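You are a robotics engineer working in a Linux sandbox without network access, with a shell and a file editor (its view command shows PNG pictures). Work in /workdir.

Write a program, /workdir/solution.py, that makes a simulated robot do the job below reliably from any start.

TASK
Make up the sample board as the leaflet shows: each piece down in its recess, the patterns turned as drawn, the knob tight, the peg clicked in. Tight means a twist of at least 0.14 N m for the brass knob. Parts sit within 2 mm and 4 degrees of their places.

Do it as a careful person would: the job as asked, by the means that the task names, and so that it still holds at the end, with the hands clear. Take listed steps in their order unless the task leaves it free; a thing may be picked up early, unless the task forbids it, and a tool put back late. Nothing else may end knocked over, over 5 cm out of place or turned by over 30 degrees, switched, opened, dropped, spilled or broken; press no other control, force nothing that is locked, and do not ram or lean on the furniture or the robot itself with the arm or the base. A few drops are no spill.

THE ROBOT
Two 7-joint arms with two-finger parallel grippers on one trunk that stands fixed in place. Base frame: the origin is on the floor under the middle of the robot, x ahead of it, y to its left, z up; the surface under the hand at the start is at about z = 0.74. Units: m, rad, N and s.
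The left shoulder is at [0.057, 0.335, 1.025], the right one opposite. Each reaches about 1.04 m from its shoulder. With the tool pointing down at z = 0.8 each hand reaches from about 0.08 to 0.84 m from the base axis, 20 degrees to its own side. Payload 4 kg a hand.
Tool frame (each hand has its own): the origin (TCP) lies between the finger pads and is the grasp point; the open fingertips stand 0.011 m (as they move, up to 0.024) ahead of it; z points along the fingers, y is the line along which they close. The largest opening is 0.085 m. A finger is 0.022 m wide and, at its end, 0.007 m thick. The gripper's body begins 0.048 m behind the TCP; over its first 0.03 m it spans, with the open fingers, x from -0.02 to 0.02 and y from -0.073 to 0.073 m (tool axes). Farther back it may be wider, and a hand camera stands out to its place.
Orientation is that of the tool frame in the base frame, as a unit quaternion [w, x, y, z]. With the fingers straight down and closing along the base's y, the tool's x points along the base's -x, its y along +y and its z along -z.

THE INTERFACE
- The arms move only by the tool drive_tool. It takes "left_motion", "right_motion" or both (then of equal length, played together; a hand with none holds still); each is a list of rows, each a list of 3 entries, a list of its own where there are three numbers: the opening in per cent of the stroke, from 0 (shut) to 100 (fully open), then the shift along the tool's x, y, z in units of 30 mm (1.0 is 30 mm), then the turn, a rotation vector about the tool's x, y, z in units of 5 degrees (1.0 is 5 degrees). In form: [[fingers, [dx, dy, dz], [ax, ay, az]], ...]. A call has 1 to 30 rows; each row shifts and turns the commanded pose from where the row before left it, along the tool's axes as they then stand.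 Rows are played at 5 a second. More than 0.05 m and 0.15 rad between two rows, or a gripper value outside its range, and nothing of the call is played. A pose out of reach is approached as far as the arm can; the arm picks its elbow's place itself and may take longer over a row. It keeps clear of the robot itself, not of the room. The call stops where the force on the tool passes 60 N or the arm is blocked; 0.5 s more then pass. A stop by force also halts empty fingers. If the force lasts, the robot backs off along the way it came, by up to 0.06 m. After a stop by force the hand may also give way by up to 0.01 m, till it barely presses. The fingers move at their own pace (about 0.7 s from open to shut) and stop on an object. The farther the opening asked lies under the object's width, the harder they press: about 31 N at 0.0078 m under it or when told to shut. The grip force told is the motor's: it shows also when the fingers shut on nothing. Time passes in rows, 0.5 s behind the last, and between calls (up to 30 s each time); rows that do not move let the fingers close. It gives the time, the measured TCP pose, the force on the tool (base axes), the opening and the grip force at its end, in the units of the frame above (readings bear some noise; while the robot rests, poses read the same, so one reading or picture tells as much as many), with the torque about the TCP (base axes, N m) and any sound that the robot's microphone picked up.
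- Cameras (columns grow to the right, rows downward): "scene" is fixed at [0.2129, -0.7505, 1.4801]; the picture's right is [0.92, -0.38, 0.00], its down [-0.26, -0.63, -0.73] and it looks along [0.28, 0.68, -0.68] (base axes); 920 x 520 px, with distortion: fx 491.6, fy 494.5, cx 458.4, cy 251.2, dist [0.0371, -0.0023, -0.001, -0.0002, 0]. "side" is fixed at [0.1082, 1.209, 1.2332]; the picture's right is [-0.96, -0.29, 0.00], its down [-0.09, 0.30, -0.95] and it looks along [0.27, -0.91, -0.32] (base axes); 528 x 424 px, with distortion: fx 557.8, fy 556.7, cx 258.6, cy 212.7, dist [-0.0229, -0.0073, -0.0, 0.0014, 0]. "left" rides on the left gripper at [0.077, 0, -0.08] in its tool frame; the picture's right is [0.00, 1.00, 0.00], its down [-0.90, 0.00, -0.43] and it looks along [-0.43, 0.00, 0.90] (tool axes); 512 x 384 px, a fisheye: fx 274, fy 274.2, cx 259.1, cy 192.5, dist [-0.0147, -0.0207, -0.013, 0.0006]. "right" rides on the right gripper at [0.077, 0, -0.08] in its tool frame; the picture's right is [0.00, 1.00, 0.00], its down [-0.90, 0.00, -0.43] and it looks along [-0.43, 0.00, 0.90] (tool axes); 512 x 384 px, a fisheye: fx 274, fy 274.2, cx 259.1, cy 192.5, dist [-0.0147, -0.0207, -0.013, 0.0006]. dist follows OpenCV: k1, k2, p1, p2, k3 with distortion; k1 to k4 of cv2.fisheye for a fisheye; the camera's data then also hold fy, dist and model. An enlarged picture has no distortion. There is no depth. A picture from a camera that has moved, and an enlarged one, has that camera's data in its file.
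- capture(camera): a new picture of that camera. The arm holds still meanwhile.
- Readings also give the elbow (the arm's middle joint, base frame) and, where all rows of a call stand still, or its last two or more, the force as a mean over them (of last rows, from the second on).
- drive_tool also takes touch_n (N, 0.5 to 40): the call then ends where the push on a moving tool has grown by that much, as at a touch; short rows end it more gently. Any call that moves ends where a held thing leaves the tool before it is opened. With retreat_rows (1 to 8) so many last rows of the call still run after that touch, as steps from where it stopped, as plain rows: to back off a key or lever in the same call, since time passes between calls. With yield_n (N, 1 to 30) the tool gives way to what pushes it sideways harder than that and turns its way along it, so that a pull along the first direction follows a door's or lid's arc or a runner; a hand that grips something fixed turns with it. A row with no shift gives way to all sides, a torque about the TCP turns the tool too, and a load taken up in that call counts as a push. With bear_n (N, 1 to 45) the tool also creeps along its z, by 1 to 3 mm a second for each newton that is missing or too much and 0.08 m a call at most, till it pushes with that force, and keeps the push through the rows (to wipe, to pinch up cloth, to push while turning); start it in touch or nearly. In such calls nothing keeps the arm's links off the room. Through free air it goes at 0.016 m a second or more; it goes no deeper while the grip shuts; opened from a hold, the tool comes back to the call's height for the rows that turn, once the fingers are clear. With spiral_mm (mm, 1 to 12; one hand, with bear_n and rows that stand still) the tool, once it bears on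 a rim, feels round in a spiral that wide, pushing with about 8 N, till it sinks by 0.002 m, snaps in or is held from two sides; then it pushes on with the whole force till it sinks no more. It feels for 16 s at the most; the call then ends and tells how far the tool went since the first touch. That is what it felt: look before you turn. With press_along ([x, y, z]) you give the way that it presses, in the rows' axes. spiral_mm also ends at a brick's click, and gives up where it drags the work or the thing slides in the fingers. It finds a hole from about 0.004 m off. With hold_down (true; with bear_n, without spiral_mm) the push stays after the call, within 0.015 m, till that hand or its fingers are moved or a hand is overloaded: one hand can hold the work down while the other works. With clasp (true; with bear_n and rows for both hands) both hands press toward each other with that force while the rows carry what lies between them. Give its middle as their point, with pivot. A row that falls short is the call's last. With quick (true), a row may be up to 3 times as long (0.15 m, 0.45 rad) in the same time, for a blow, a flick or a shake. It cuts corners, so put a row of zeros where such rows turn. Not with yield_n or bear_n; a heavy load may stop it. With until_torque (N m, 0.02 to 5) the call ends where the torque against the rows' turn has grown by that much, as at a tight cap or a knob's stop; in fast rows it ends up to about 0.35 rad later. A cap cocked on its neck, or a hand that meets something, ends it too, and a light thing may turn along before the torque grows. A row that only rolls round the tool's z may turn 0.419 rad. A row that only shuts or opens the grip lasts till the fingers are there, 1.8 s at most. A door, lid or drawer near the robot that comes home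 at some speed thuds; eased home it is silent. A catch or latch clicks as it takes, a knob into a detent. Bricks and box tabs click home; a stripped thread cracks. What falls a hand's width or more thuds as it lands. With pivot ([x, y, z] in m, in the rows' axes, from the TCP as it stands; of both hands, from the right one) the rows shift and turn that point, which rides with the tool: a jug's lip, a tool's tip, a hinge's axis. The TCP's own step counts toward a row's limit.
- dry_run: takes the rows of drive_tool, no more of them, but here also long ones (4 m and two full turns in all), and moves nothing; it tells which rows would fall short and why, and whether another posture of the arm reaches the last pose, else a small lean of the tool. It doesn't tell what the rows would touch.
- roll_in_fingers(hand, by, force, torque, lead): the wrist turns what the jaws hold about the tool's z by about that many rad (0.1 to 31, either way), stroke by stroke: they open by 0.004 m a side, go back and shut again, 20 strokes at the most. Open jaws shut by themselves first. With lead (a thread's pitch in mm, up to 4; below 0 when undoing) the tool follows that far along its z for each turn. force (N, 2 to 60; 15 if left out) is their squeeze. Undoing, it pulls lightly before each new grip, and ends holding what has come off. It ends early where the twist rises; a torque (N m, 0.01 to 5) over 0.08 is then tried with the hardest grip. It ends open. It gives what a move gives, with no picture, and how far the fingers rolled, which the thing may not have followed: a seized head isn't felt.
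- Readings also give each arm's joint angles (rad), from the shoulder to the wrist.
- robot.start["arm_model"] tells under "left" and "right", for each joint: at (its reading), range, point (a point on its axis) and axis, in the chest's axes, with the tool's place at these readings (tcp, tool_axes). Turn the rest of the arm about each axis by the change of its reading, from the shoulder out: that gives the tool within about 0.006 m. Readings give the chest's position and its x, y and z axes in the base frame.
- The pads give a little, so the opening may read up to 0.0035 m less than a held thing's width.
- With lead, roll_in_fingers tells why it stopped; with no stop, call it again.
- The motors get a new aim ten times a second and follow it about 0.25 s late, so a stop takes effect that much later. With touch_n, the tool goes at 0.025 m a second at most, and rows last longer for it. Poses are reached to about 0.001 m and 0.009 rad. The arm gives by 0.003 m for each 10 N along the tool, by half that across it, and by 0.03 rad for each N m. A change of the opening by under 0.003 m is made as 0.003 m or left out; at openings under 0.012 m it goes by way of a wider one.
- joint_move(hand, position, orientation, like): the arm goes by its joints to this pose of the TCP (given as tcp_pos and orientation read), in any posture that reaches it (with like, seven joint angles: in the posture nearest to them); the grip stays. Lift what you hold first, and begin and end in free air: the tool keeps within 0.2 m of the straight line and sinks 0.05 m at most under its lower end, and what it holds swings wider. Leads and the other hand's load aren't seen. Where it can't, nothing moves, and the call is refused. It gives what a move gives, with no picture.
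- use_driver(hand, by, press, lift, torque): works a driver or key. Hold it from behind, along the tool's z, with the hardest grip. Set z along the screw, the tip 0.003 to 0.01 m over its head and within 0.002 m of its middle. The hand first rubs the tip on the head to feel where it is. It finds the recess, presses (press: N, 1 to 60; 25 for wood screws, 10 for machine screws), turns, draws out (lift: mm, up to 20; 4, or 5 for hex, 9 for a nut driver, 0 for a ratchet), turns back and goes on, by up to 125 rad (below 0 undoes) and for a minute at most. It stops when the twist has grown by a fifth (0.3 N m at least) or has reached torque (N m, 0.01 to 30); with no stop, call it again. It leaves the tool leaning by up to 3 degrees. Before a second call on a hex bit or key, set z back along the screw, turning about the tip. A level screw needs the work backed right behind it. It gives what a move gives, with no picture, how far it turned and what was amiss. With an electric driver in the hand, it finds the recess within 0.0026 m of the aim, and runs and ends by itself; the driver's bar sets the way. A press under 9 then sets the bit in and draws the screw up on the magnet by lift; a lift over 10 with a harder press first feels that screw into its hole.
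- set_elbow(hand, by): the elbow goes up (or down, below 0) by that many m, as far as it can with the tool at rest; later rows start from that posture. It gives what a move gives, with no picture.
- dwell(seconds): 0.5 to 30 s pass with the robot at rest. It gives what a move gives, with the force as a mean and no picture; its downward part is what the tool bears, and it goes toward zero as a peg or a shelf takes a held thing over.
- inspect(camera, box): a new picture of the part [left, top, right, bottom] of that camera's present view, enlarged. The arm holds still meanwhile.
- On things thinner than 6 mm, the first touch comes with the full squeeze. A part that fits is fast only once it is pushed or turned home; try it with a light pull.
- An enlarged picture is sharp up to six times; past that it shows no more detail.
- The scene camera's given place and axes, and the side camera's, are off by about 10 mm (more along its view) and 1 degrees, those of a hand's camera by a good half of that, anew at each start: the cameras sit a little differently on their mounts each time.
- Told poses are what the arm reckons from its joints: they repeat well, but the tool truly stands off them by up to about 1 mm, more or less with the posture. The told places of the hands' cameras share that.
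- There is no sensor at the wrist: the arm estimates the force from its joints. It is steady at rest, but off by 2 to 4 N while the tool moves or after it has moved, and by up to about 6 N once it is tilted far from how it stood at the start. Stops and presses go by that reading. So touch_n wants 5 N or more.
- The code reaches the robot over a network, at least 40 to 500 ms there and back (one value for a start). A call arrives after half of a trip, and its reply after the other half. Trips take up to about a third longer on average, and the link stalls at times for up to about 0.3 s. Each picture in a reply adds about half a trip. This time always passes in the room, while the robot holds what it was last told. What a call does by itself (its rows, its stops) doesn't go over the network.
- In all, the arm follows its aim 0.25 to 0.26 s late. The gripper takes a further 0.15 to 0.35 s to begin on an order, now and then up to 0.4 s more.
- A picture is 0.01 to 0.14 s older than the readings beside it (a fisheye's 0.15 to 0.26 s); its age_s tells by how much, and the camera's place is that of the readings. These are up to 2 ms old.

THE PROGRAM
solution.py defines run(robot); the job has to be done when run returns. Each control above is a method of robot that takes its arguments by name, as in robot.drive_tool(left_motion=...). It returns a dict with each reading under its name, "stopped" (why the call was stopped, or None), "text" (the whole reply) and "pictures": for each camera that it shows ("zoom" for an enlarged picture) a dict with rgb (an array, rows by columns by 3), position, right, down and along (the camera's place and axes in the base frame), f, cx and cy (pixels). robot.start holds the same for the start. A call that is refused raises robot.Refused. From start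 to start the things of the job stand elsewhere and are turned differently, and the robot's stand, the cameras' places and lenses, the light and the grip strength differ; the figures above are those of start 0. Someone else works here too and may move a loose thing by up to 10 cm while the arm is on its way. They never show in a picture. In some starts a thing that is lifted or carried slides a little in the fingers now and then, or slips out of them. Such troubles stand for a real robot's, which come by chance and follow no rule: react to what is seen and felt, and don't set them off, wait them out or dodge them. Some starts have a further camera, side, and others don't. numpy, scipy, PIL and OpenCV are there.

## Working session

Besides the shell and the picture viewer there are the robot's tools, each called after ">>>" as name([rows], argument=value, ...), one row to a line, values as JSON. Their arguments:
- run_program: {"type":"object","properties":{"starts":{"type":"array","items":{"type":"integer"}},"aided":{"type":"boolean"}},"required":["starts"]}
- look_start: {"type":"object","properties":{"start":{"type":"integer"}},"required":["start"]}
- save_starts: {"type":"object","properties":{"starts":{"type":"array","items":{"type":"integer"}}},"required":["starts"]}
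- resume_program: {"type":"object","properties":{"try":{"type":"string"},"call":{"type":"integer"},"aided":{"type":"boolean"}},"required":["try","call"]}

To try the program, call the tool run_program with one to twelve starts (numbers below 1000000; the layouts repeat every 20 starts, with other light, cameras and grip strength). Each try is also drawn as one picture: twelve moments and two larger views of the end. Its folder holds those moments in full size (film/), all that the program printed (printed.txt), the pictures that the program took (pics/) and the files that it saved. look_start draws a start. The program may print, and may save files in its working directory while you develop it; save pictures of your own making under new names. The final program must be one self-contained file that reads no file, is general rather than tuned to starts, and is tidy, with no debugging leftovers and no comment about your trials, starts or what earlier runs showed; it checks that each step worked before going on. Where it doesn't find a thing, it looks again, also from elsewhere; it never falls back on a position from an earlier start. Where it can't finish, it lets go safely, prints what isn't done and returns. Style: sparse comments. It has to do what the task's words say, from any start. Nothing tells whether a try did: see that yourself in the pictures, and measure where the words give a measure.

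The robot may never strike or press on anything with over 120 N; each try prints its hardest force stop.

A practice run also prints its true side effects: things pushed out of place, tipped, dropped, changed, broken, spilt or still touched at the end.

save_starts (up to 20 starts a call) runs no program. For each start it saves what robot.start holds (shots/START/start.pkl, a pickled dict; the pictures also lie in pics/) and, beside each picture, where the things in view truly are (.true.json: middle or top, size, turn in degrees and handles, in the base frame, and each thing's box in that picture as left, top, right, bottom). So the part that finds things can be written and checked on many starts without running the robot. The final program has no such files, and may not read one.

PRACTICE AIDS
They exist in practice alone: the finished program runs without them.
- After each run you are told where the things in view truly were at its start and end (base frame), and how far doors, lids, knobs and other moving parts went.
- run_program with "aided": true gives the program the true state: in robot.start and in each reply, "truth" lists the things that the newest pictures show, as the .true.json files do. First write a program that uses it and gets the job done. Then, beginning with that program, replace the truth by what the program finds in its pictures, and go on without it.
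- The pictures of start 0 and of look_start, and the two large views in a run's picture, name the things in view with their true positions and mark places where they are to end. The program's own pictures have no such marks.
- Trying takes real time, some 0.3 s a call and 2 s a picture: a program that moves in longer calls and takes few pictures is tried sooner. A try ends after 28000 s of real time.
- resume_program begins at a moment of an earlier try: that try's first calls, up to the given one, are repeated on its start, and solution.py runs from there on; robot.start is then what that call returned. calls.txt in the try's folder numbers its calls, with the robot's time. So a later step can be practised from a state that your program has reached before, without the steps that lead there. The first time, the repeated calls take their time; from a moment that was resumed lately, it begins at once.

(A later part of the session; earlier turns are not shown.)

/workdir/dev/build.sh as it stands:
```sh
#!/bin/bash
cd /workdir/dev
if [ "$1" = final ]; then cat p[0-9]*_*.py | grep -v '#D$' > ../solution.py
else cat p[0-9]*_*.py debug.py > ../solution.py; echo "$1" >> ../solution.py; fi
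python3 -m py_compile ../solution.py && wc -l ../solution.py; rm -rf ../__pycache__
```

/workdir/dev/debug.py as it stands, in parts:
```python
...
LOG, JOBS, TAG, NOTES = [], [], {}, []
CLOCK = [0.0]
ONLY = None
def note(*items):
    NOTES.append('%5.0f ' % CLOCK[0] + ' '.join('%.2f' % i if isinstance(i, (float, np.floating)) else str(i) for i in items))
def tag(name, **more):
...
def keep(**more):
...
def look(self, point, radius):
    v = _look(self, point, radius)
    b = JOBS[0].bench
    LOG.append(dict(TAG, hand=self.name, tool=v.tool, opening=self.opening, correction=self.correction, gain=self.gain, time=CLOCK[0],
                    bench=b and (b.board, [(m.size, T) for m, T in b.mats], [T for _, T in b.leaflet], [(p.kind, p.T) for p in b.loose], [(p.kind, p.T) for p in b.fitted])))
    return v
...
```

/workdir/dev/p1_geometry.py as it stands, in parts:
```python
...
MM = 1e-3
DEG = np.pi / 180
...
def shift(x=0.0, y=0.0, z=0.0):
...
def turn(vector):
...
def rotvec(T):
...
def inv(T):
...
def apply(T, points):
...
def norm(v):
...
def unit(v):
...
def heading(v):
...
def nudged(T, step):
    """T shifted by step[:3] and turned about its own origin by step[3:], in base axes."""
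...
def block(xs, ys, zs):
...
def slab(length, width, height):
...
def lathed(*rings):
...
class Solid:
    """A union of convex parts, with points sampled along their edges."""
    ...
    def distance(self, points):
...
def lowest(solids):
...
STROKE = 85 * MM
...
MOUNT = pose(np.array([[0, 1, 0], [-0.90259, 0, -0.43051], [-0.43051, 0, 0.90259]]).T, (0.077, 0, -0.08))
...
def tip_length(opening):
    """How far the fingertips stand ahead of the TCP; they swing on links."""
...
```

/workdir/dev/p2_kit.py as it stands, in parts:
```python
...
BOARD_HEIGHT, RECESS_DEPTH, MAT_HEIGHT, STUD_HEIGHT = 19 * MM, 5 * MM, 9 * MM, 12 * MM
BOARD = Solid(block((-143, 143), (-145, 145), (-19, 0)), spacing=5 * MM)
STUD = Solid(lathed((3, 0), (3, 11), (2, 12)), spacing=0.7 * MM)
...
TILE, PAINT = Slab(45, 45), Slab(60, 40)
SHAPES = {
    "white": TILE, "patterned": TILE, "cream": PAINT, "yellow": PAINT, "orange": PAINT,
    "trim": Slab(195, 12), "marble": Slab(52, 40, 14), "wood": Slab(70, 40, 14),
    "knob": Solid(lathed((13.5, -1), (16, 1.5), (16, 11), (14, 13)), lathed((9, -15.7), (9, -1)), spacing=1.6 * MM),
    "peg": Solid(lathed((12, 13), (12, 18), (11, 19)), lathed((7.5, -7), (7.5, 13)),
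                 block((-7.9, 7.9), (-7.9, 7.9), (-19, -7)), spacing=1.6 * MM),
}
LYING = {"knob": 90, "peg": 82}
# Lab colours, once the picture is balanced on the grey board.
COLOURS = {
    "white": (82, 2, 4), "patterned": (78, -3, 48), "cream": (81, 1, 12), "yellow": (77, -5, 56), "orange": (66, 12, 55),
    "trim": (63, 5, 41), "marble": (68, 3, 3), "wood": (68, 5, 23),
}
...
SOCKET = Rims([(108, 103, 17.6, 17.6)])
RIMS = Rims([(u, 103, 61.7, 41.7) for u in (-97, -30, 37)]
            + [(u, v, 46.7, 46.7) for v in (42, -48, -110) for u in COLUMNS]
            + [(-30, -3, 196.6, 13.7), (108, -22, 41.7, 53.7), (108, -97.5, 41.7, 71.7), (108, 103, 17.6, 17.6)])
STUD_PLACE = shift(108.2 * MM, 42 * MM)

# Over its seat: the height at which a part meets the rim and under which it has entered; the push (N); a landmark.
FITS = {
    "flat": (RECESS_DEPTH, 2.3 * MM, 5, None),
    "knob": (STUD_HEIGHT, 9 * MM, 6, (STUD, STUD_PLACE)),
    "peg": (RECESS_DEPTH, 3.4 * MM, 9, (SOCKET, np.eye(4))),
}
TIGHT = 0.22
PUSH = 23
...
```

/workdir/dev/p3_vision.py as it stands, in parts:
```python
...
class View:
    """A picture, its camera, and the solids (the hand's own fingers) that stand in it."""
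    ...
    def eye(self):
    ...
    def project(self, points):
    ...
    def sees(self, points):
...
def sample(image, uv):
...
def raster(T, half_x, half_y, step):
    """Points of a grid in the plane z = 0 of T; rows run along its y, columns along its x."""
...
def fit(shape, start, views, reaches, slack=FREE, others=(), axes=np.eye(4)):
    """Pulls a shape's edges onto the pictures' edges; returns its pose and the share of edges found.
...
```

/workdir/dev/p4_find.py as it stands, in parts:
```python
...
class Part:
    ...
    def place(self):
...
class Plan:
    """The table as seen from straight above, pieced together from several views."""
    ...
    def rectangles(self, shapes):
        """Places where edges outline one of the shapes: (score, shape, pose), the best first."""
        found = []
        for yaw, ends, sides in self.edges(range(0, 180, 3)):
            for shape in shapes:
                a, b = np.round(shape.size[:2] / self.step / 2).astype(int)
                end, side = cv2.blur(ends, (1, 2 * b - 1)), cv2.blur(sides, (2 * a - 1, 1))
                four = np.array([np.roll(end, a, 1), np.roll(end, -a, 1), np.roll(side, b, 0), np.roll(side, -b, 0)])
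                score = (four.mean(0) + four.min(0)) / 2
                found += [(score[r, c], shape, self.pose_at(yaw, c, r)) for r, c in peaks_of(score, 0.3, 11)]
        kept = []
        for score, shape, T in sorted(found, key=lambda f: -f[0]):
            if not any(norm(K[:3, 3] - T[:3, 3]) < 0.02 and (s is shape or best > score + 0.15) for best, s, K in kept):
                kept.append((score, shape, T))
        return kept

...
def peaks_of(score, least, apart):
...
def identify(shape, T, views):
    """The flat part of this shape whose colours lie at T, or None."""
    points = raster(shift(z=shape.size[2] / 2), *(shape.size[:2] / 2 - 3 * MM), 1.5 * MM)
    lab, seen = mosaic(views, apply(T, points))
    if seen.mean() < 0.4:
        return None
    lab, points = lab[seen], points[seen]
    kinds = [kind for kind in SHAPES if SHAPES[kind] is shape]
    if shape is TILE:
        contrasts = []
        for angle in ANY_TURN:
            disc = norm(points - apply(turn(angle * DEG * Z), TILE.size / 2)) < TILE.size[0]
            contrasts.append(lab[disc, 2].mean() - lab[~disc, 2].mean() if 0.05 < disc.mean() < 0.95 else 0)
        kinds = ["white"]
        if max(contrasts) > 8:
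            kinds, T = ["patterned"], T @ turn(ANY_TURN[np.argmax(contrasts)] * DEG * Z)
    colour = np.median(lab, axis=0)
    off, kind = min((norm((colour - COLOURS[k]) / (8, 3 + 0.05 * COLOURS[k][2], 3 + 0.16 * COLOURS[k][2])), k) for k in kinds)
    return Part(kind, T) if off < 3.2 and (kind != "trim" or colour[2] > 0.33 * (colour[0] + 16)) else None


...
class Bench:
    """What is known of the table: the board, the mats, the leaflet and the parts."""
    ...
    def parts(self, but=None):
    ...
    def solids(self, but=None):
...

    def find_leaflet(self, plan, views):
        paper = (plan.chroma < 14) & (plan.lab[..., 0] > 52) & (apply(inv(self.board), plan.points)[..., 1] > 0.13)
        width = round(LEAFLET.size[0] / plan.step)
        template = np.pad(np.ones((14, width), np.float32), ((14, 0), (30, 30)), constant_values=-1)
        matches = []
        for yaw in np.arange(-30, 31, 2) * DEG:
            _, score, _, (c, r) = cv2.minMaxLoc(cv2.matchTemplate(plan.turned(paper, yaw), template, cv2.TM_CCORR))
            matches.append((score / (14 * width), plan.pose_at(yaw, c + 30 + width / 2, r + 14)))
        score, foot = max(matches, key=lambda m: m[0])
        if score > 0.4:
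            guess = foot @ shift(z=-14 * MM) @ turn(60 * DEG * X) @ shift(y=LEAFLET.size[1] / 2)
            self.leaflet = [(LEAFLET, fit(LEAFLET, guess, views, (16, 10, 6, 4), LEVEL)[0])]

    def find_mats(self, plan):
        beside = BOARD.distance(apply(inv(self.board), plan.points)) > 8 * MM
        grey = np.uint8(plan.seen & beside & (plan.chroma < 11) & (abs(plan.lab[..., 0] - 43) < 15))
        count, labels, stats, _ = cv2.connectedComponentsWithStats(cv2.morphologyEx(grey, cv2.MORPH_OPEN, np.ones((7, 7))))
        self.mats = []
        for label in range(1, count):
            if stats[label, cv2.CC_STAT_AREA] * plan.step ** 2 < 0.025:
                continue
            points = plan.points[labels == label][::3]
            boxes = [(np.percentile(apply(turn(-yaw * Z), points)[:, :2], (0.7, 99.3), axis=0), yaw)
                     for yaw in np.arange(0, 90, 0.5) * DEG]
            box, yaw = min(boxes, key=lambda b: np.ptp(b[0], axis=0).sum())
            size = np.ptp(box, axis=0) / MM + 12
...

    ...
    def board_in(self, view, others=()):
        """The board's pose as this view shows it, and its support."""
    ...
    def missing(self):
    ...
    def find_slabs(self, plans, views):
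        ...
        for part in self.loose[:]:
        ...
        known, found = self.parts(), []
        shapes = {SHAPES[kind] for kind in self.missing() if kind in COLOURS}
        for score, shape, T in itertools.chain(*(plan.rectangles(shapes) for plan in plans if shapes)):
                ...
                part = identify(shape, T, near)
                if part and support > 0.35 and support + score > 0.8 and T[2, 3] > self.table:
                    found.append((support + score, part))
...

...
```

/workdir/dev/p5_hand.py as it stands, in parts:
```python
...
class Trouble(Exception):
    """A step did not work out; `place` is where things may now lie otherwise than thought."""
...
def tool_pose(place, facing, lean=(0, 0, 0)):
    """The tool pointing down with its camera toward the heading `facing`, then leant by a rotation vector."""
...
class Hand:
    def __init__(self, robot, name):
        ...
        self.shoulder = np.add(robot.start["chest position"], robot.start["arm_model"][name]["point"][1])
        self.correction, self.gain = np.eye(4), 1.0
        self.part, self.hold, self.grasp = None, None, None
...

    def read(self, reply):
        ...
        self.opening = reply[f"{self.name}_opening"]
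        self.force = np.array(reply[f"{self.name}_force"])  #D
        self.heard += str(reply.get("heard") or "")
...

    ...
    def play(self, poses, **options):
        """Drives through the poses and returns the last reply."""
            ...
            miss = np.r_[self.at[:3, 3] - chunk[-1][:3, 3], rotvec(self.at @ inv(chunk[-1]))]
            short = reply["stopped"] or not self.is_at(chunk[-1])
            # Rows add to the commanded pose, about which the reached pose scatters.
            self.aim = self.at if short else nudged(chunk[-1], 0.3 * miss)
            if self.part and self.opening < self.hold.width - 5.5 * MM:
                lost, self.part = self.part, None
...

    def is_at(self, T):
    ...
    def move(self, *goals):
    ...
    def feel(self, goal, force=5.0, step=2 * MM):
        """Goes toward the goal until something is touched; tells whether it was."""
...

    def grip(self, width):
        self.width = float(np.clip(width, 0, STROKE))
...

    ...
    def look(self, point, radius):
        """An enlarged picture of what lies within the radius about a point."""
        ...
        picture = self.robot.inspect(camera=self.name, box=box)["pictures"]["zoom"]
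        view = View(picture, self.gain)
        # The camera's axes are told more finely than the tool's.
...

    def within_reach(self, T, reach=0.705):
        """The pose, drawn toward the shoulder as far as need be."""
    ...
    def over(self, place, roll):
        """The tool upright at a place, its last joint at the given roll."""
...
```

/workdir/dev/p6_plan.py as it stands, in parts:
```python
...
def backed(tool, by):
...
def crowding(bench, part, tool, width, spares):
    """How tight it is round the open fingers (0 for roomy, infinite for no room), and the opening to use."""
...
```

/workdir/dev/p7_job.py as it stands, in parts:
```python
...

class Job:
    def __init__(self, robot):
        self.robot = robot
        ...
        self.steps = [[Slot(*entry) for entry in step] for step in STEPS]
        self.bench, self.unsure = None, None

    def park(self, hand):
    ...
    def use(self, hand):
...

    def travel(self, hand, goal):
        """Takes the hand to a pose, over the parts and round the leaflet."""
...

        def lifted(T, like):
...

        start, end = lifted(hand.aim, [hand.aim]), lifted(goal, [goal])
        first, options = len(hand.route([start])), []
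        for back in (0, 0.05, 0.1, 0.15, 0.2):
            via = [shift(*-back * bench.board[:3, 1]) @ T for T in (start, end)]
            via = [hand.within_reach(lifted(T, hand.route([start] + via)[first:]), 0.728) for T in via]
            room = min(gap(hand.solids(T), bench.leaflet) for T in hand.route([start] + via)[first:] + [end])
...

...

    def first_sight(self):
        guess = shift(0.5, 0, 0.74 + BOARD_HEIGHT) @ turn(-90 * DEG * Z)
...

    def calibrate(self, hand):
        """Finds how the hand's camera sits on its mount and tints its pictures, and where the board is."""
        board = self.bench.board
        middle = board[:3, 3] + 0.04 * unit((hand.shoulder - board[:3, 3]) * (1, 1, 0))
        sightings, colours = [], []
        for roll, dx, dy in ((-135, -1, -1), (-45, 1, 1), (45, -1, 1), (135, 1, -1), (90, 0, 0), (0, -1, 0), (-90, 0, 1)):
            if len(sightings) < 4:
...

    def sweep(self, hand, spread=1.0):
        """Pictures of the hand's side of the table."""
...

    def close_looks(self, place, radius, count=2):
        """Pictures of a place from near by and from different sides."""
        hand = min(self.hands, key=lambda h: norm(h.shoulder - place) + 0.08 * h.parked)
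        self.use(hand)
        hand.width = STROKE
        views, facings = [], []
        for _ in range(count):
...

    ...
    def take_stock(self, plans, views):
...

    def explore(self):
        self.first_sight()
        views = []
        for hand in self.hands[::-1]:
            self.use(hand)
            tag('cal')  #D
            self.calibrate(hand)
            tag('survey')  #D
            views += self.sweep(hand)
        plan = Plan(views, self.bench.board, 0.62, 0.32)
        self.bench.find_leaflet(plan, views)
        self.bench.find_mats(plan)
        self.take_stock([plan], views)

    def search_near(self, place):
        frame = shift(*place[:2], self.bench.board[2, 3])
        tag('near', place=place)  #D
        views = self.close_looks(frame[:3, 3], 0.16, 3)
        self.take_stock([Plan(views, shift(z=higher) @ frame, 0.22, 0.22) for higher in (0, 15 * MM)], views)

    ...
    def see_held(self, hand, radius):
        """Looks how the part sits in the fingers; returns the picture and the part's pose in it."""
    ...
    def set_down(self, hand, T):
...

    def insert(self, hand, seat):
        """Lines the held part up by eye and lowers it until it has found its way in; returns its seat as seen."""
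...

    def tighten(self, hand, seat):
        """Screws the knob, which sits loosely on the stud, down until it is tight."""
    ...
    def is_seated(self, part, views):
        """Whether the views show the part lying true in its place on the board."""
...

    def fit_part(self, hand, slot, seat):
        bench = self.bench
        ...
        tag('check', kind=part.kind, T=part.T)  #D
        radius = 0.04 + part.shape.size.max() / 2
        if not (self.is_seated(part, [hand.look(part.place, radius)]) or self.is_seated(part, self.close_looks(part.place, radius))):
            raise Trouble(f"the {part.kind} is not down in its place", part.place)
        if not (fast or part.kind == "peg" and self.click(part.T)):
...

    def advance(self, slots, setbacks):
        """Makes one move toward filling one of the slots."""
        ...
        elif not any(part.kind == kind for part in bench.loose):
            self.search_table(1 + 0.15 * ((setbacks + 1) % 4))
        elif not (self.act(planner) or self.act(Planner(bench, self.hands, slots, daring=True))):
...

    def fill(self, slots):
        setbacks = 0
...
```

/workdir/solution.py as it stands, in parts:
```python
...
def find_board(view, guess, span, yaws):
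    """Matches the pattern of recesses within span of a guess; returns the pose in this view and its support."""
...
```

```bash
cd /workdir/dev; export OMP_NUM_THREADS=1 OPENBLAS_NUM_THREADS=1; cat > ed.py <<'E'
def sub(f,a,b,n=1):
    s=open(f).read(); assert s.count(a)>=1,(f,a); open(f,'w').write(s.replace(a,b,n))
def between(f,a,b,new):
    s=open(f).read(); i=s.index(a); j=s.index(b,i) if b else len(s); open(f,'w').write(s[:i]+new+s[j:])
E
python3 - <<'E'
from ed import *
sub('p2_kit.py','''    "knob": Solid(lathed((13.5, -1), (16, 1.5), (16, 11), (14, 13)), lathed((9, -15.7), (9, -1)), spacing=1.6 * MM),
    "peg": Solid(lathed((12, 13), (12, 18), (11, 19)), lathed((7.5, -7), (7.5, 13)),
                 block((-7.9, 7.9), (-7.9, 7.9), (-19, -7)), spacing=1.6 * MM),''','''    "knob": Solid(lathed((14.1, -1.3), (16, 0.6), (16, 10.7), (14.15, 13)), lathed((8.7, -15.3), (8.7, -1.3)),
                  spacing=1.6 * MM),
    "peg": Solid(lathed((12, 14), (12, 18.15), (11.3, 19)), lathed((7.5, -7.6), (7.5, 14)),
                 block((-7.75, 7.75), (-7.75, 7.75), (-19, -7.6)), spacing=1.6 * MM),''')
sub('p2_kit.py','''    "white": (82, 2, 4), "patterned": (78, -3, 48), "cream": (81, 1, 12), "yellow": (77, -5, 56), "orange": (66, 12, 55),
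    "trim": (63, 5, 41), "marble": (68, 3, 3), "wood": (68, 5, 23),''','''    "white": (82, 2, 4), "patterned": (78, -3, 48), "cream": (81, 1, 12), "yellow": (77, -5, 56),
    "orange": (66, 12, 55), "marble": (68, 3, 3), "wood": (68, 5, 23),''')
f='p4_find.py'
sub(f,'''    kinds = [kind for kind in SHAPES if SHAPES[kind] is shape]
    if shape is TILE:''','''    kinds, colour = [kind for kind in SHAPES if SHAPES[kind] is shape], np.median(lab, axis=0)
    if kinds == ["trim"]:
        # Brass mirrors the lamps and shows in any warm shade.
        return Part("trim", T) if colour[2] > 7 else None
    if shape is TILE:''')
sub(f,'''    colour = np.median(lab, axis=0)
    off, kind''','''    off, kind''')
sub(f,''' if off < 3.2 and (kind != "trim" or colour[2] > 0.33 * (colour[0] + 16)) else None''',''' if off < 3.2 else None''')
sub(f,'''        shapes = {SHAPES[kind] for kind in self.missing() if kind in COLOURS}''','''        shapes = {SHAPES[kind] for kind in self.missing() if kind not in LYING}''')
sub(f,'''peaks_of(score, 0.3, 11)]''','''peaks_of(score, 0.45 if a > 5 * b else 0.3, 11)]''')
sub(f,'''                if part and support > 0.35 and support + score > 0.8 and T[2, 3] > self.table:''','''                if part and support > max(0.55 if part.kind == "trim" else 0.35, 0.8 - score) and T[2, 3] > self.table:''')
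sub(f,'''    def find_mats(self, plan):
        beside = BOARD.distance(apply(inv(self.board), plan.points)) > 8 * MM''','''    def find_mats(self, plan, boards):
        beside = np.min([BOARD.distance(apply(inv(T), plan.points)) for T in boards], axis=0) > 8 * MM''')
sub(f,'''    def find_leaflet(self''','''    def find_board(self, view, span, angle):
        """Seeks the board within a span and an angle of where it was; returns its pose in this view and its support."""
        matches = Plan([view], self.board, span + 0.15, span + 0.15).boards(range(-angle, angle + 1, 2))
        fits = [fit(RIMS, T, [view], (6, 4, 3, 2, 1.5, 1), (0.02, 0.02, 0.02, 0.02, 0.02, 0.1),
                    [(part.shape, T @ inv(self.board) @ part.T) for part in self.fitted]) for _, T in matches[:3]]
        return max(fits, key=lambda f: f[1])

    def move_board(self, seen):
        board = shift(*seen[:2, 3], self.board[2, 3]) @ turn(heading(seen[:3, 0]) * Z)
        for part in filter(self.on_board, self.parts()):
            part.T = board @ inv(self.board) @ part.T
        self.board = board

    def find_leaflet(self''')
f='p5_hand.py'
sub(f,'''        self.force = np.array(reply[f"{self.name}_force"])  #D''','''        self.force = np.array(reply[f"{self.name}_force"])''')
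sub(f,'''            short = reply["stopped"] or not self.is_at(chunk[-1])
            # Rows add to the commanded pose, about which the reached pose scatters.
            self.aim = self.at if short else nudged(chunk[-1], 0.3 * miss)
''','''            short, free = reply["stopped"] or not self.is_at(chunk[-1]), norm(self.force) < 8
            # Rows add to the commanded pose, about which the reached pose scatters and from which a load bends it.
            self.aim = self.at if reply["stopped"] or short and free else nudged(chunk[-1], 0.3 * free * miss)
''')
sub(f,'''    def grip(self, width):''','''    def feel_round(self, force):
        """Rubs what is held in a small spiral until it sinks in."""
        self.play([self.aim] * 2, bear_n=force, spiral_mm=2.5)
        self.aim = self.at

    def grip(self, width):''')
f='p7_job.py'
sub(f,'''        self.bench, self.unsure = None, None
''','''        self.bench = Bench(shift(0.5, 0, 0.74 + BOARD_HEIGHT) @ turn(-90 * DEG * Z))
        self.unsure = None
''')
between(f,'    def first_sight','    def sweep','''    def seek_board(self):
        """Looks for the board from high above, and from elsewhere if need be; returns the picture that shows it."""
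        bench = self.bench
        for aside in ((0, 0, 0), (-0.1, -0.12, 0), (-0.1, 0.12, 0), (0.08, 0, 0)):
            tag('seek')  #D
            view, = self.close_looks(bench.board[:3, 3] + aside, 0.25, 1)
            T, support = bench.find_board(view, 0.22, 40)
            note('seek', support, (T - bench.board)[:3, 3] / MM); keep(board=T)  #D
            if support > 0.55:
                bench.move_board(T)
                return view
        raise Trouble("the board was not found")

    def sight_board(self, hand, stances):
        """The board from the next stance that shows it: the camera's told pose, the board's in the camera, a patch of it."""
        bench = self.bench
        middle = bench.board[:3, 3] + 0.04 * unit((hand.shoulder - bench.board[:3, 3]) * (1, 1, 0))
        for roll, dx, dy in stances:
            hand.width = STROKE
            hand.move(hand.over(middle + (0.055 * dx, 0.055 * dy * hand.side, 0.13), hand.side * roll * DEG))
            tag('cal')  #D
            view = hand.look(apply(hand.at, 0.13 * Z), 0.11)
            T, support = bench.find_board(view, 0.035, 2)
            keep(board=T)  #D
            if support > 0.8:
                points = raster(T, 0.13, 0.13, 5 * MM)
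                hand.greys.append(sample(view.rgb, view.project(points))[view.sees(points)])
                return view.tool @ MOUNT, inv(view.T) @ T, apply(inv(T), hand.at[:3, 3]) * (1, 1, 0) + slab(120, 120, 0)
        raise Trouble("the board is not where it was")

    def calibrate(self, hand):
        """Finds how the hand's camera sits on its mount, and where exactly the board is."""
        bench = self.bench
        self.use(hand)
        stances = iter(((-135, -1, -1), (-45, 1, 1), (45, -1, 1), (135, 1, -1), (90, 0, 0), (0, -1, 0)))
        sightings = [self.sight_board(hand, stances) for _ in range(3)]
        _, board = reconcile(sightings, bench.board, bench.board[2, 3])
        spot = apply(board, (-0.08 * hand.side, -0.079, tip_length(0)))
        touch = tool_pose(spot, heading(-hand.side * board[:3, 0]))
        hand.width = 0
        hand.move(backed(touch, 0.06), backed(touch, 0.018))
        felt = hand.feel(backed(touch, -0.012))
        height = hand.at[2, 3] - tip_length(0)
        hand.move(backed(touch, 0.08))
        if not felt:
            raise Trouble("the board was not felt")
        hand.correction, bench.board = reconcile(sightings + [self.sight_board(hand, stances)], board, height)

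''')
sub(f,'''class Job:
''','''def reconcile(sightings, guess, height):
    """The correction of a camera's mount, and the pose of the board, on which several sightings agree."""
    def misfit(x):
        correction, board = nudged(np.eye(4), x[:6]), nudged(guess, x[6:])
        errors = [apply(told @ correction @ seen, patch) - apply(board, patch) for told, seen, patch in sightings]
        return np.r_[np.ravel(errors) / MM, x[:6] / 0.02, (board[2, 3] - height) / 1e-5, board[:2, 2] / 1e-4]

    best = least_squares(misfit, np.zeros(12), x_scale=1e-3)
    note('reconcile', np.abs(best.fun[:-9]).max(), nudged(guess, best.x[6:])[:3, 3] / MM, best.x[:6] / MM)  #D
    if np.abs(best.fun).max() > 2.5:
        raise Trouble("the board has been moved")
    return nudged(np.eye(4), best.x[:6]), nudged(guess, best.x[6:])


class Job:
''')
sub(f,'''        hand = min(self.hands, key=lambda h: norm(h.shoulder - place) + 0.08 * h.parked)
        self.use(hand)
        hand.width = STROKE
''','''        hand = min(self.hands, key=lambda h: (not h.part, norm(h.shoulder - place) + 0.08 * h.parked))
        self.use(hand)
        if not hand.part:
            hand.width = STROKE
''')
between(f,'    def explore','    def search_near','''    def explore(self):
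        views, boards = [], []
        self.seek_board()
        for hand in sorted(self.hands, key=lambda h: h.parked):
            if not self.attempt(self.calibrate, hand):
                self.seek_board()
                self.calibrate(hand)
            views += self.sweep(hand)
            boards.append(self.bench.board)
        plan = Plan(views, boards[0], 0.62, 0.36)
        self.bench.find_leaflet(plan, views)
        self.bench.find_mats(plan, boards)
        self.take_stock([plan], views)

''')
between(f,'    def insert','    def tighten','''    def line_up(self, hand, seat):
        """Brings the held part over its seat; returns the board's pose as seen together with the part."""
        bench, part = self.bench, hand.part
        for least in (0.52, 0.3):
            self.travel(hand, self.lifted(hand, bench.board @ seat @ inv(hand.grasp)))
            view, held = self.see_held(hand, 0.085 if part.flat else 0.045)
            board, support = bench.board_in(view, [(part.shape, held)])
            if support > least:
                break
            self.seek_board()
        else:
            raise Trouble(f"the place of the {part.kind} cannot be seen")
        if part.flat:
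            return board
        shape, at = LANDMARKS[part.kind]
        T, _ = fit(shape, board @ at, [view], (2, 1.5, 1, 1), (2 * MM, 2 * MM) + (1e-5,) * 4, [(part.shape, held)])
        note(' landmark', _, (T - board @ at)[:3, 3] / MM); keep(board=T @ inv(at))  #D
        return T @ inv(at)

    def insert(self, hand, seat):
        """Lowers the held part until it has found its way in; returns its seat as seen."""
        part = hand.part
        rim, entered, force = FITS.get(part.kind, FITS["flat"])
        for attempt in range(4):
            seen = self.line_up(hand, seat) @ seat
            home = seen @ inv(hand.grasp)
            if crowding(self.bench, part, shift(z=2.5 * MM) @ home, hand.hold.width, (2,))[0] == np.inf:
                raise Trouble(f"the {part.kind} has slid too far in the fingers")
            hand.move(shift(z=rim + 0.009) @ home)
            hand.feel(shift(z=entered - 6 * MM) @ home, force)
            note(' touch', (hand.at - home)[:3, 3] / MM, rotvec(hand.at @ inv(home)) / DEG, hand.force)  #D
            if hand.at[2, 3] - home[2, 3] > entered and attempt >= SPIRAL:
                hand.feel_round(force)
                note(' spiral', (hand.at - home)[:3, 3] / MM, rotvec(hand.at @ inv(home)) / DEG, hand.force)  #D
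            if hand.at[2, 3] - home[2, 3] < entered:
                return seen
        raise Trouble(f"the {part.kind} does not go in", home[:3, 3])

''')
between(f,'    def travel','        first, options','''    def lifted(self, hand, T, like=()):
        """The pose, raised until the hand clears all parts in it, or in all the poses given."""
        low = min(lowest(hand.solids(P)) for P in like or [T])
        return shift(z=max(0, self.bench.board[2, 3] + 0.038 - low)) @ T

    def travel(self, hand, goal):
        """Takes the hand to a pose, over the parts and round the leaflet."""
        bench = self.bench
        start, end = self.lifted(hand, hand.aim), self.lifted(hand, goal)
''')
sub(f,'within_reach(lifted(T, ','within_reach(self.lifted(hand, T, ')
sub('p2_kit.py','''# Over its seat: the height at which a part meets the rim and under which it has entered; the push (N); a landmark.
FITS = {
    "flat": (RECESS_DEPTH, 2.3 * MM, 5, None),
    "knob": (STUD_HEIGHT, 9 * MM, 6, (STUD, STUD_PLACE)),
    "peg": (RECESS_DEPTH, 3.4 * MM, 9, (SOCKET, np.eye(4))),
}
''','''LANDMARKS = {"knob": (STUD, STUD_PLACE), "peg": (SOCKET, np.eye(4))}

# Over its seat: the height at which a part meets the rim, that under which it has entered, and the push (N).
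FITS = {"flat": (RECESS_DEPTH, 2.3 * MM, 5), "knob": (STUD_HEIGHT, 9 * MM, 9), "peg": (RECESS_DEPTH, 3.4 * MM, 9)}
''')
sub('p2_kit.py','''42 * MM)

LANDMARKS''','''42 * MM)
LANDMARKS''')
between(f,'    def fill',None,'''    def attempt(self, action, *arguments):
        """Carries an action out; tells whether it went without trouble."""
        try:
            action(*arguments)
            return True
        except (Trouble, self.robot.Refused) as trouble:
            note('TROUBLE', trouble)  #D
            print(f"Setback: {trouble}")
            if getattr(trouble, "place", None) is not None:
                self.unsure = trouble.place
            return False

    def fill(self, slots):
        """Fills slots of one kind, for as long as there is progress."""
        idle = 0
        while (empty := [slot for slot in slots if not slot.part]) and idle < 16:
            self.attempt(self.advance, empty, idle)
            idle = 0 if any(slot.part for slot in empty) else idle + 1

    def review(self, slots):
        """Looks over the board and takes note of any part that is no longer in its place."""
        bench = self.bench
        views = [self.seek_board()]
        tag('review')  #D
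        views += self.close_looks(bench.board[:3, 3], 0.17)
        for slot in slots:
            if slot.part and not self.checks_out(slot.part, views):
                print(f"Setback: the {slot.kind} has left its place")
                bench.fitted.remove(slot.part)
                self.unsure, slot.part = slot.part.place, None

    def complete(self, slots):
        for _ in range(3):
            for _, group in itertools.groupby(slots, key=lambda slot: slot.kind):
                self.fill(list(group))
            if not all(slot.part for slot in slots):
                break
            if self.attempt(self.review, slots) and all(slot.part for slot in slots):
                return True
        return False

    def withdraw(self, hand):
        """Puts down what the hand may still hold where it came from, and takes the hand out of the way."""
        if hand.part:
            self.set_down(hand, hand.part.T)
        self.park(hand)

    def work(self):
        slots, done = [], any(self.attempt(self.explore) for _ in range(3))
        for step in self.steps:
            if ONLY: step = [slot for slot in step if slot.kind in ONLY]  #D
            slots += step
            if not step: continue  #D
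            done = done and self.complete(slots)
        for hand in 2 * sorted(self.hands, key=lambda h: not h.part):
            self.attempt(self.withdraw, hand)
        left = [slot.kind for slot in slots if not slot.part] or ["the last check"]
        print("The sample board is made up." if done else f"Not done: {', '.join(left)}.")


def clicked(hand):
    return "snap" in hand.heard or "click" in hand.heard


def run(robot):
    job = Job(robot)
    JOBS.append(job)  #D
    job.work()
''')
sub(f,'''    def fit_part(self''','''    def checks_out(self, part, views):
        radius = 0.04 + part.shape.size.max() / 2
        tag('check', kind=part.kind, T=part.T)  #D
        return self.is_seated(part, views) or self.is_seated(part, self.close_looks(part.place, radius))

    def fit_part(self''')
sub(f,'''        radius = 0.04 + part.shape.size.max() / 2
        if not (self.is_seated(part, [hand.look(part.place, radius)]) or self.is_seated(part, self.close_looks(part.place, radius))):
''','''        if not self.checks_out(part, [hand.look(part.place, 0.04 + part.shape.size.max() / 2)]):
''')
sub(f,'''    def advance(self, slots, setbacks):''','''    def advance(self, slots, idle):''')
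sub(f,'((setbacks + 1) % 4)','((idle + 1) % 4)')
sub(f,'''        frame = shift(*place[:2], self.bench.board[2, 3])
''','''        frame = shift(*place[:2], self.bench.board[2, 3])
        if BOARD.distance(apply(inv(self.bench.board), frame[:3, 3])) < 0.02:
            self.seek_board()
''')
sub(f,'''        board = self.bench.board
        tag('table')  #D
        views = self.close_looks(board[:3, 3], 0.18)
''','''        views, board = [self.seek_board()], self.bench.board
        tag('table')  #D
        views += self.close_looks(board[:3, 3], 0.18)
''')
f='p5_hand.py'
sub(f,'self.correction, self.gain = np.eye(4), 1.0','self.correction, self.greys = np.eye(4), [[BOARD_GREY] * 3]')
sub(f,'view = View(picture, self.gain)','view = View(picture, BOARD_GREY / np.median(np.vstack(self.greys), axis=0))')
sub('p2_kit.py','''# Lab colours, once the picture is balanced on the grey board.
''','''# Lab colours, once the picture is balanced so that the board has this grey.
BOARD_GREY = 94
''')
sub('debug.py','gain=self.gain','gain=v.gain')
sub('debug.py','ONLY = None','ONLY = None\nSPIRAL = 0')
E
grep -n "self.board\b" p4_find.py | sed -n 1,30p; grep -n "bench.board\[:3, 3\]" p7_job.py
```

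```text
129:        self.board, self.mats, self.leaflet = board, [], []
134:        return self.board[2, 3] - BOARD_HEIGHT
140:        fixed = [(BOARD, self.board), (STUD, self.board @ STUD_PLACE)] + self.mats + self.leaflet
144:        return bool((np.abs(apply(inv(self.board), part.place))[:2] < BOARD.size[:2] / 2).all())
148:        board = BOARD.heights(self.board, points) - RECESS_DEPTH * RIMS.contain(apply(inv(self.board), points))
176:        matches = Plan([view], self.board, span + 0.15, span + 0.15).boards(range(-angle, angle + 1, 2))
178:                    [(part.shape, T @ inv(self.board) @ part.T) for part in self.fitted]) for _, T in matches[:3]]
182:        board = shift(*seen[:2, 3], self.board[2, 3]) @ turn(heading(seen[:3, 0]) * Z)
184:            part.T = board @ inv(self.board) @ part.T
185:        self.board = board
188:        paper = (plan.chroma < 14) & (plan.lab[..., 0] > 52) & (apply(inv(self.board), plan.points)[..., 1] > 0.13)
246:        T, support = fit(RIMS, self.board, [view], (3, 2, 1.5, 1, 1), (3 * MM, 3 * MM, 1 * MM, 0.004, 0.004, 0.01),
248:        note(' board', support, (T - self.board)[:3, 3] / MM, rotvec(T @ inv(self.board)) / MM); keep(board=T)  #D
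296:        places.sort(key=lambda p: self.taken(STUD, shift(*p), self.fitted, 3 * MM) or p[0] < self.board[0, 3] - 0.2)
61:            view, = self.close_looks(bench.board[:3, 3] + aside, 0.25, 1)
72:        middle = bench.board[:3, 3] + 0.04 * unit((hand.shoulder - bench.board[:3, 3]) * (1, 1, 0))
109:            place = self.bench.board[:3, 3] + (dx * spread, (0.33 + (dy - 0.33) * spread ** 2) * hand.side, 0.26)
410:        views += self.close_looks(bench.board[:3, 3], 0.17)
```

```bash
cd /workdir/dev; export OMP_NUM_THREADS=1 OPENBLAS_NUM_THREADS=1; python3 - <<'E'
from ed import *
f='p4_find.py'
sub(f,'''        for part in filter(self.on_board, self.parts()):
            part.T = board @ inv(self.board) @ part.T
        self.board = board
''','''        if norm(apply(board, BOARD.corners) - apply(self.board, BOARD.corners)).max() > 4 * MM:
            for part in filter(self.on_board, self.parts()):
                part.T = board @ inv(self.board) @ part.T
            self.board = board
''')
sub(f,'[view], (3, 2, 1.5, 1, 1), (3 * MM','[view], (4, 3, 2, 1.5, 1, 1), (3 * MM')
E
./build.sh "ONLY=('trim','knob','peg')"
```

```text
1644 ../solution.py
```

>>> run_program(starts=[13,7], aided=true)

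```text
start 13: the program ran to its end; ended at 802 s after 343 calls; force stops 0; side effects: none; picture: runs/011_start13/film.png
truly, at the start (base frame, m): sample board middle [0.488, 0.04, 0.755], turned -90.0 degrees; white tile middle [0.447, 0.426, 0.755], turned 153.0 degrees; white tile middle [0.388, -0.296, 0.755], turned 104.0 degrees; white tile middle [0.312, 0.25, 0.752], turned -140.0 degrees; white tile middle [0.365, -0.412, 0.755], turned 160.0 degrees; white tile middle [0.538, 0.3, 0.755], turned 31.0 degrees; white tile middle [0.419, -0.197, 0.755], turned -87.0 degrees; white tile middle [0.422, 0.259, 0.755], turned -170.0 degrees; white tile middle [0.427, -0.367, 0.755], turned -87.0 degrees; brass trim middle [0.533, 0.361, 0.755], turned -173.0 degrees; patterned tile middle [0.356, 0.328, 0.755], turned 70.0 degrees; patterned tile middle [0.344, -0.2, 0.755], turned -87.0 degrees; patterned tile middle [0.527, 0.225, 0.755], turned -80.0 degrees; patterned tile middle [0.58, -0.232, 0.755], turned 96.0 degrees; cream paint sample middle [0.583, -0.148, 0.755], turned -18.0 degrees; yellow paint sample middle [0.386, 0.503, 0.751], turned -8.0 degrees
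truly, at the end (base frame, m): sample board middle [0.488, 0.04, 0.755], turned -90.0 degrees; white tile middle [0.447, 0.426, 0.755], turned 153.0 degrees; white tile middle [0.388, -0.296, 0.755], turned 104.0 degrees; white tile middle [0.312, 0.25, 0.752], turned -140.0 degrees; white tile middle [0.365, -0.412, 0.755], turned 160.0 degrees; white tile middle [0.538, 0.3, 0.755], turned 31.0 degrees; white tile middle [0.419, -0.197, 0.755], turned -87.0 degrees; white tile middle [0.422, 0.259, 0.755], turned -170.0 degrees; white tile middle [0.427, -0.367, 0.755], turned -87.0 degrees; brass trim middle [0.485, 0.071, 0.76], turned 90.0 degrees; patterned tile middle [0.356, 0.328, 0.755], turned 70.0 degrees; patterned tile middle [0.345, -0.2, 0.755], turned -87.0 degrees; patterned tile middle [0.527, 0.225, 0.755], turned -80.0 degrees; patterned tile middle [0.58, -0.232, 0.755], turned 96.0 degrees; cream paint sample middle [0.583, -0.148, 0.755], turned -18.0 degrees; yellow paint sample middle [0.386, 0.503, 0.751], turned -8.0 degrees
Not done: peg.
sim 801 cpu 44

start 7: the program ran to its end; ended at 478 s after 166 calls; force stops 0; side effects: none; picture: runs/011_start7/film.png
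truly, at the start (base frame, m): sample board middle [0.538, -0.06, 0.755], turned -90.0 degrees; white tile middle [0.406, 0.344, 0.755], turned 99.0 degrees; white tile middle [0.384, -0.39, 0.755], turned -5.0 degrees; white tile middle [0.413, 0.126, 0.755], turned -78.0 degrees; white tile middle [0.429, -0.481, 0.755], turned -66.0 degrees; white tile middle [0.493, 0.253, 0.755], turned -90.0 degrees; white tile middle [0.51, -0.303, 0.755], turned 1.0 degrees; white tile middle [0.491, 0.364, 0.755], turned 73.0 degrees; white tile middle [0.55, -0.523, 0.751], turned 85.0 degrees; brass trim middle [0.643, 0.253, 0.755], turned -90.0 degrees; patterned tile middle [0.392, 0.231, 0.755], turned -107.0 degrees; patterned tile middle [0.418, -0.32, 0.755], turned -14.0 degrees; patterned tile middle [0.511, 0.123, 0.755], turned -83.0 degrees; patterned tile middle [0.521, -0.394, 0.755], turned -109.0 degrees; cream paint sample middle [0.68, -0.403, 0.754], turned -99.0 degrees; yellow paint sample middle [0.576, 0.199, 0.755], turned 0.0 degrees
truly, at the end (base frame, m): sample board middle [0.538, -0.06, 0.755], turned -90.0 degrees; white tile middle [0.406, 0.344, 0.755], turned 99.0 degrees; white tile middle [0.384, -0.39, 0.755], turned -5.0 degrees; white tile middle [0.413, 0.126, 0.755], turned -78.0 degrees; white tile middle [0.429, -0.481, 0.755], turned -66.0 degrees; white tile middle [0.493, 0.253, 0.755], turned -90.0 degrees; white tile middle [0.51, -0.303, 0.755], turned 1.0 degrees; white tile middle [0.491, 0.364, 0.755], turned 73.0 degrees; white tile middle [0.55, -0.523, 0.751], turned 85.0 degrees; brass trim middle [0.535, -0.029, 0.76], turned -90.0 degrees; patterned tile middle [0.392, 0.231, 0.755], turned -107.0 degrees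; patterned tile middle [0.418, -0.32, 0.755], turned -14.0 degrees; patterned tile middle [0.511, 0.123, 0.755], turned -83.0 degrees; patterned tile middle [0.521, -0.394, 0.755], turned -109.0 degrees; cream paint sample middle [0.68, -0.403, 0.754], turned -99.0 degrees; yellow paint sample middle [0.576, 0.199, 0.755], turned 0.0 degrees
The sample board is made up.
sim 478 cpu 36
```

```bash
cd /workdir/runs; cut -c1-170 011_start13/notes.txt | head -90; grep -v TOUCH 011_start13/texts.txt | cut -c1-400 | head
```

```text
    6 seek 0.89 [-18.6  50.6  -4.2]
   15 reconcile 0.25 [487.8  40.4 759. ] [ -5.5   7.5  -2.8  -1.9 -12.4  -7.9]
   24 reconcile 0.28 [487.8  40.2 758.7] [ -5.5   7.3  -2.6  -1.6 -13.1  -6. ]
   55 reconcile 0.26 [488.1  40.1 758.7] [ 0.5  1.1 10.6  1.3  1.1  0.6]
   64 reconcile 0.33 [488.2  40.1 759.3] [ 0.5  1.4 10.1  1.6  1.2  0.9]
   82   found patterned 1.77 [ 344.5 -201.   756.5] 0.37
   82   found white 1.74 [ 419.4 -197.6  756.7] 0.50
   82   found white 1.73 [421.6 259.1 756.4] 0.48
   82   found white 1.72 [ 427.3 -366.7  756.8] 0.87
   82   found yellow 1.71 [385.8 502.5 751.5] 15.09
   82   found patterned 1.70 [355.9 327.8 756.5] 0.30
   82   found orange 1.70 [540.1 431.2 756.9] 1.04
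   82   found patterned 1.70 [526.3 225.1 756.1] 0.54
   82   found white 1.70 [ 388.1 -295.7  756.8] 0.88
   82   found white 1.68 [446.7 425.3 756.7] 0.91
   82   found white 1.67 [537.3 300.  756.4] 0.79
   82   found white 1.67 [311.8 250.  752.3] 10.85
   82   found white 1.63 [ 365.5 -411.6  756.1] 0.65
   82   found patterned 1.61 [ 579.6 -232.1  756.4] 0.77
   82   found marble 1.58 [ 528.9 -316.3  757.2] 1.00
   82   found cream 1.54 [ 583.4 -148.6  755.7] 0.69
   82   found trim 1.48 [532.5 360.8 755.6] 0.23
   82   found wood 1.38 [ 534.1 -405.9  756.8] 0.32
   82   leads knob [(array([ 610.5, -356.8,  762.7]), 1, 0.38), (array([803.3, 322.5, 758.1]), 100, 0.26), (array([648. , 242.9, 761.7]), 91, 0.22), (array([ 642.5, -584.
  108   locate knob 0.85 [ 608.9 -355.3  764.6] 0.19 [-1.5  1.5  1.9]
  108   leads peg [(array([653.7, 236.5, 750.9]), 81, 0.53), (array([ 653.2, -576.6,  765.7]), 144, 0.22), (array([600.9, -72.5, 773.3]), 62, 0.19), (array([175.8, 449.7,
  122   locate peg 0.70 [653.5 237.4 750.9] 81.95 [-0.2  0.9  0. ]
  122 missing []
  122 PICK left trim [532.5 360.8 755.6] lean 0 0.00
  126  refind 0.96 [-0.8  0.5 -0.4] 0.23 0.43
  132  grip False 11.90 [ 0.  -0.1  3.2] [ 0.5 -0.4 -0.3] 0.00
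  135  held 0.95 [1.4 0.1 1.5] [-0.  -2.4  0.1]
  135  board 0.94 [-0.3 -0.1 -0.4] [-1.2  1.5  1.4]
  140  touch [ 0.4 -0.4 -0.1] [ 0.3 -0.2  0. ] [-0.2  1.8  2.2]
  143  board 0.81 [-0.3  0.2 -0.5] [-0.7  1.8  0.7]
  143  seated 0.96 [-0.1  0.3 -0.6] 0.46 0.66 True
  146 seek 0.75 [-0.3 -0.2 -0.3]
  152  board 0.72 [-0.3 -0.2 -0.2] [0.1 0.3 0.6]
  152  board 0.83 [-0.4  0.  -0.2] [0.5 0.5 0.8]
  152  board 0.93 [-0.5  0.1 -0.5] [ 0.2 -0.4 -0.2]
  152  seated 0.90 [-0.1  0.3  0.8] 0.87 0.74 True
  157 PICK right knob [ 608.9 -355.3  764.6] lean 0 0
  160  refind 0.82 [ 0.3 -0.3  0.2] 0.19 0.54
  166  grip False 31.80 [ 0.7 -2.9  0.7] [-0.5 -0.  -0.2] 0.00
  170  held 0.90 [-0.3 -0.   0.1] [-0.  -0.7 -3.5]
  170  board 0.94 [0.1 0.  0. ] [ 0.1  0.  -0.9]
  170  landmark 0.77 [-0.3  0.   0. ]
  174  touch [0.1 0.1 6.2] [-0.1  0.   0.1] [-0.8 -2.4  8.2]
  176  screw 0.89 [0.4 0.1 6.5] 0.12 False
  229  screw 0.87 [ 0.1 -0.   4.5] 0.18 False
  286  screw 0.87 [ 0.2 -0.1  2.8] 0.19 False
  349  screw 0.88 [0.3 0.  0.6] 0.25 True
  351  board 0.89 [-0.  -0.1 -0. ] [-0.  -0.2  1.4]
  351  seated 0.88 [-0.  -0.2  0.5] 0.59 0.33 True
  355 PICK left peg [653.5 237.4 750.9] lean -82 1
  361  refind 0.64 [-0.4 -0.4 -0.1] 81.95 82.51
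  367  grip False 16.10 [1.9 2.  1.4] [0.4 0.1 0.7] 0.00
  367 SET DOWN peg [ 491.5 -197.5  759.6] 82.00
  374  held 0.64 [-0.9 -0.   0.4] [-1.8  4.1 -1.4]
  378  touch [-0.7 -0.3  0.9]
  393   locate peg 0.64 [ 491.4 -197.7  759.4] 83.11 [-0.1 -0.2 -0.2]
  393 PICK right peg [ 491.4 -197.7  759.4] lean 82 0
  398  refind 0.70 [ 0.2  0.1 -0.3] 83.11 82.66
  405  grip False 23.40 [2.  0.1 0.9] [0.3 0.4 0. ] 0.00
  405 SET DOWN peg [ 491.5 -197.5  759.6] 82.00
  407  held 0.70 [-0.6 -0.1 -0.3] [ 2.4  0.  -0.6]
  412  touch [ 0.4  0.2 -0.5]
  420   locate peg 0.66 [ 491.  -197.9  759.4] 83.10 [-0.5 -0.4 -0.2]
  420 PICK right peg [ 491.  -197.9  759.4] lean 82 0
  425  refind 0.67 [ 0.3  0.7 -0.2] 83.10 82.62
  431  grip False 24.10 [ 0.7 -1.7  0.5] [-0.7  0.3 -0.2] 0.00
  431 SET DOWN peg [ 491.5 -197.5  759.6] 82.00
  433  held 0.71 [-0.5  0.4 -0.3] [-2.6  0.1  1.5]
  438  touch [-0.2 -0.4 -0.7]
  447   locate peg 0.65 [ 490.8 -198.2  759.1] 83.13 [-0.6 -0.7 -0.5]
  447 PICK right peg [ 490.8 -198.2  759.1] lean 82 0
  452  refind 0.70 [ 0.2  0.2 -0.2] 83.13 82.73
  458  grip False 24.10 [0.3 0.4 0.4] [ 0.4  0.  -0. ] 0.00
  458 SET DOWN peg [ 491.5 -197.5  759.6] 82.00
  460  held 0.72 [-0.6 -0.1 -0.3] [ 1.7  0.1 -1.2]
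  465  touch [-0.1 -0.1 -1. ]
  474   locate peg 0.65 [ 490.1 -197.   758.8] 83.18 [-1.4  0.5 -0.8]
  474 PICK right peg [ 490.1 -197.   758.8] lean 82 0
  479  refind 0.68 [ 0.4  0.4 -0.1] 83.18 82.86
  485  grip False 23.40 [ 2.5 -0.8 -0.5] [ 0.1  0.3 -0.2] 0.00
  485 SET DOWN peg [ 491.5 -197.5  759.6] 82.00
  487  held 0.73 [-0.1 -0.  -0.7] [-2.5  0.2  0.5]
  492  touch [ 0.   0.2 -0.6]
  500   locate peg 0.65 [ 491.1 -197.6  759.2] 83.16 [-0.4 -0.1 -0.4]
  500 PICK right peg [ 491.1 -197.6  759.2] lean 82 0
    3 right joints allow a turn about the tool's z of: [5.585, -1.745]
    6 left joints allow a turn about the tool's z of: [1.047, -5.76]
    9 left joints allow a turn about the tool's z of: [1.745, -6.283]
   12 left joints allow a turn about the tool's z of: [3.142, -4.712]
   15 left joints allow a turn about the tool's z of: [5.061, -3.491]
   18 left joints allow a turn about the tool's z of: [6.283, -2.094]
   22 left joints allow a turn about the tool's z of: [6.283, -2.094]
   24 left joints allow a turn about the tool's z of: [6.109, -1.571]
   30 left joints allow a turn about the tool's z of: [1.047, -5.76]
   33 left joints allow a turn about the tool's z of: [1.396, -5.76]
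```

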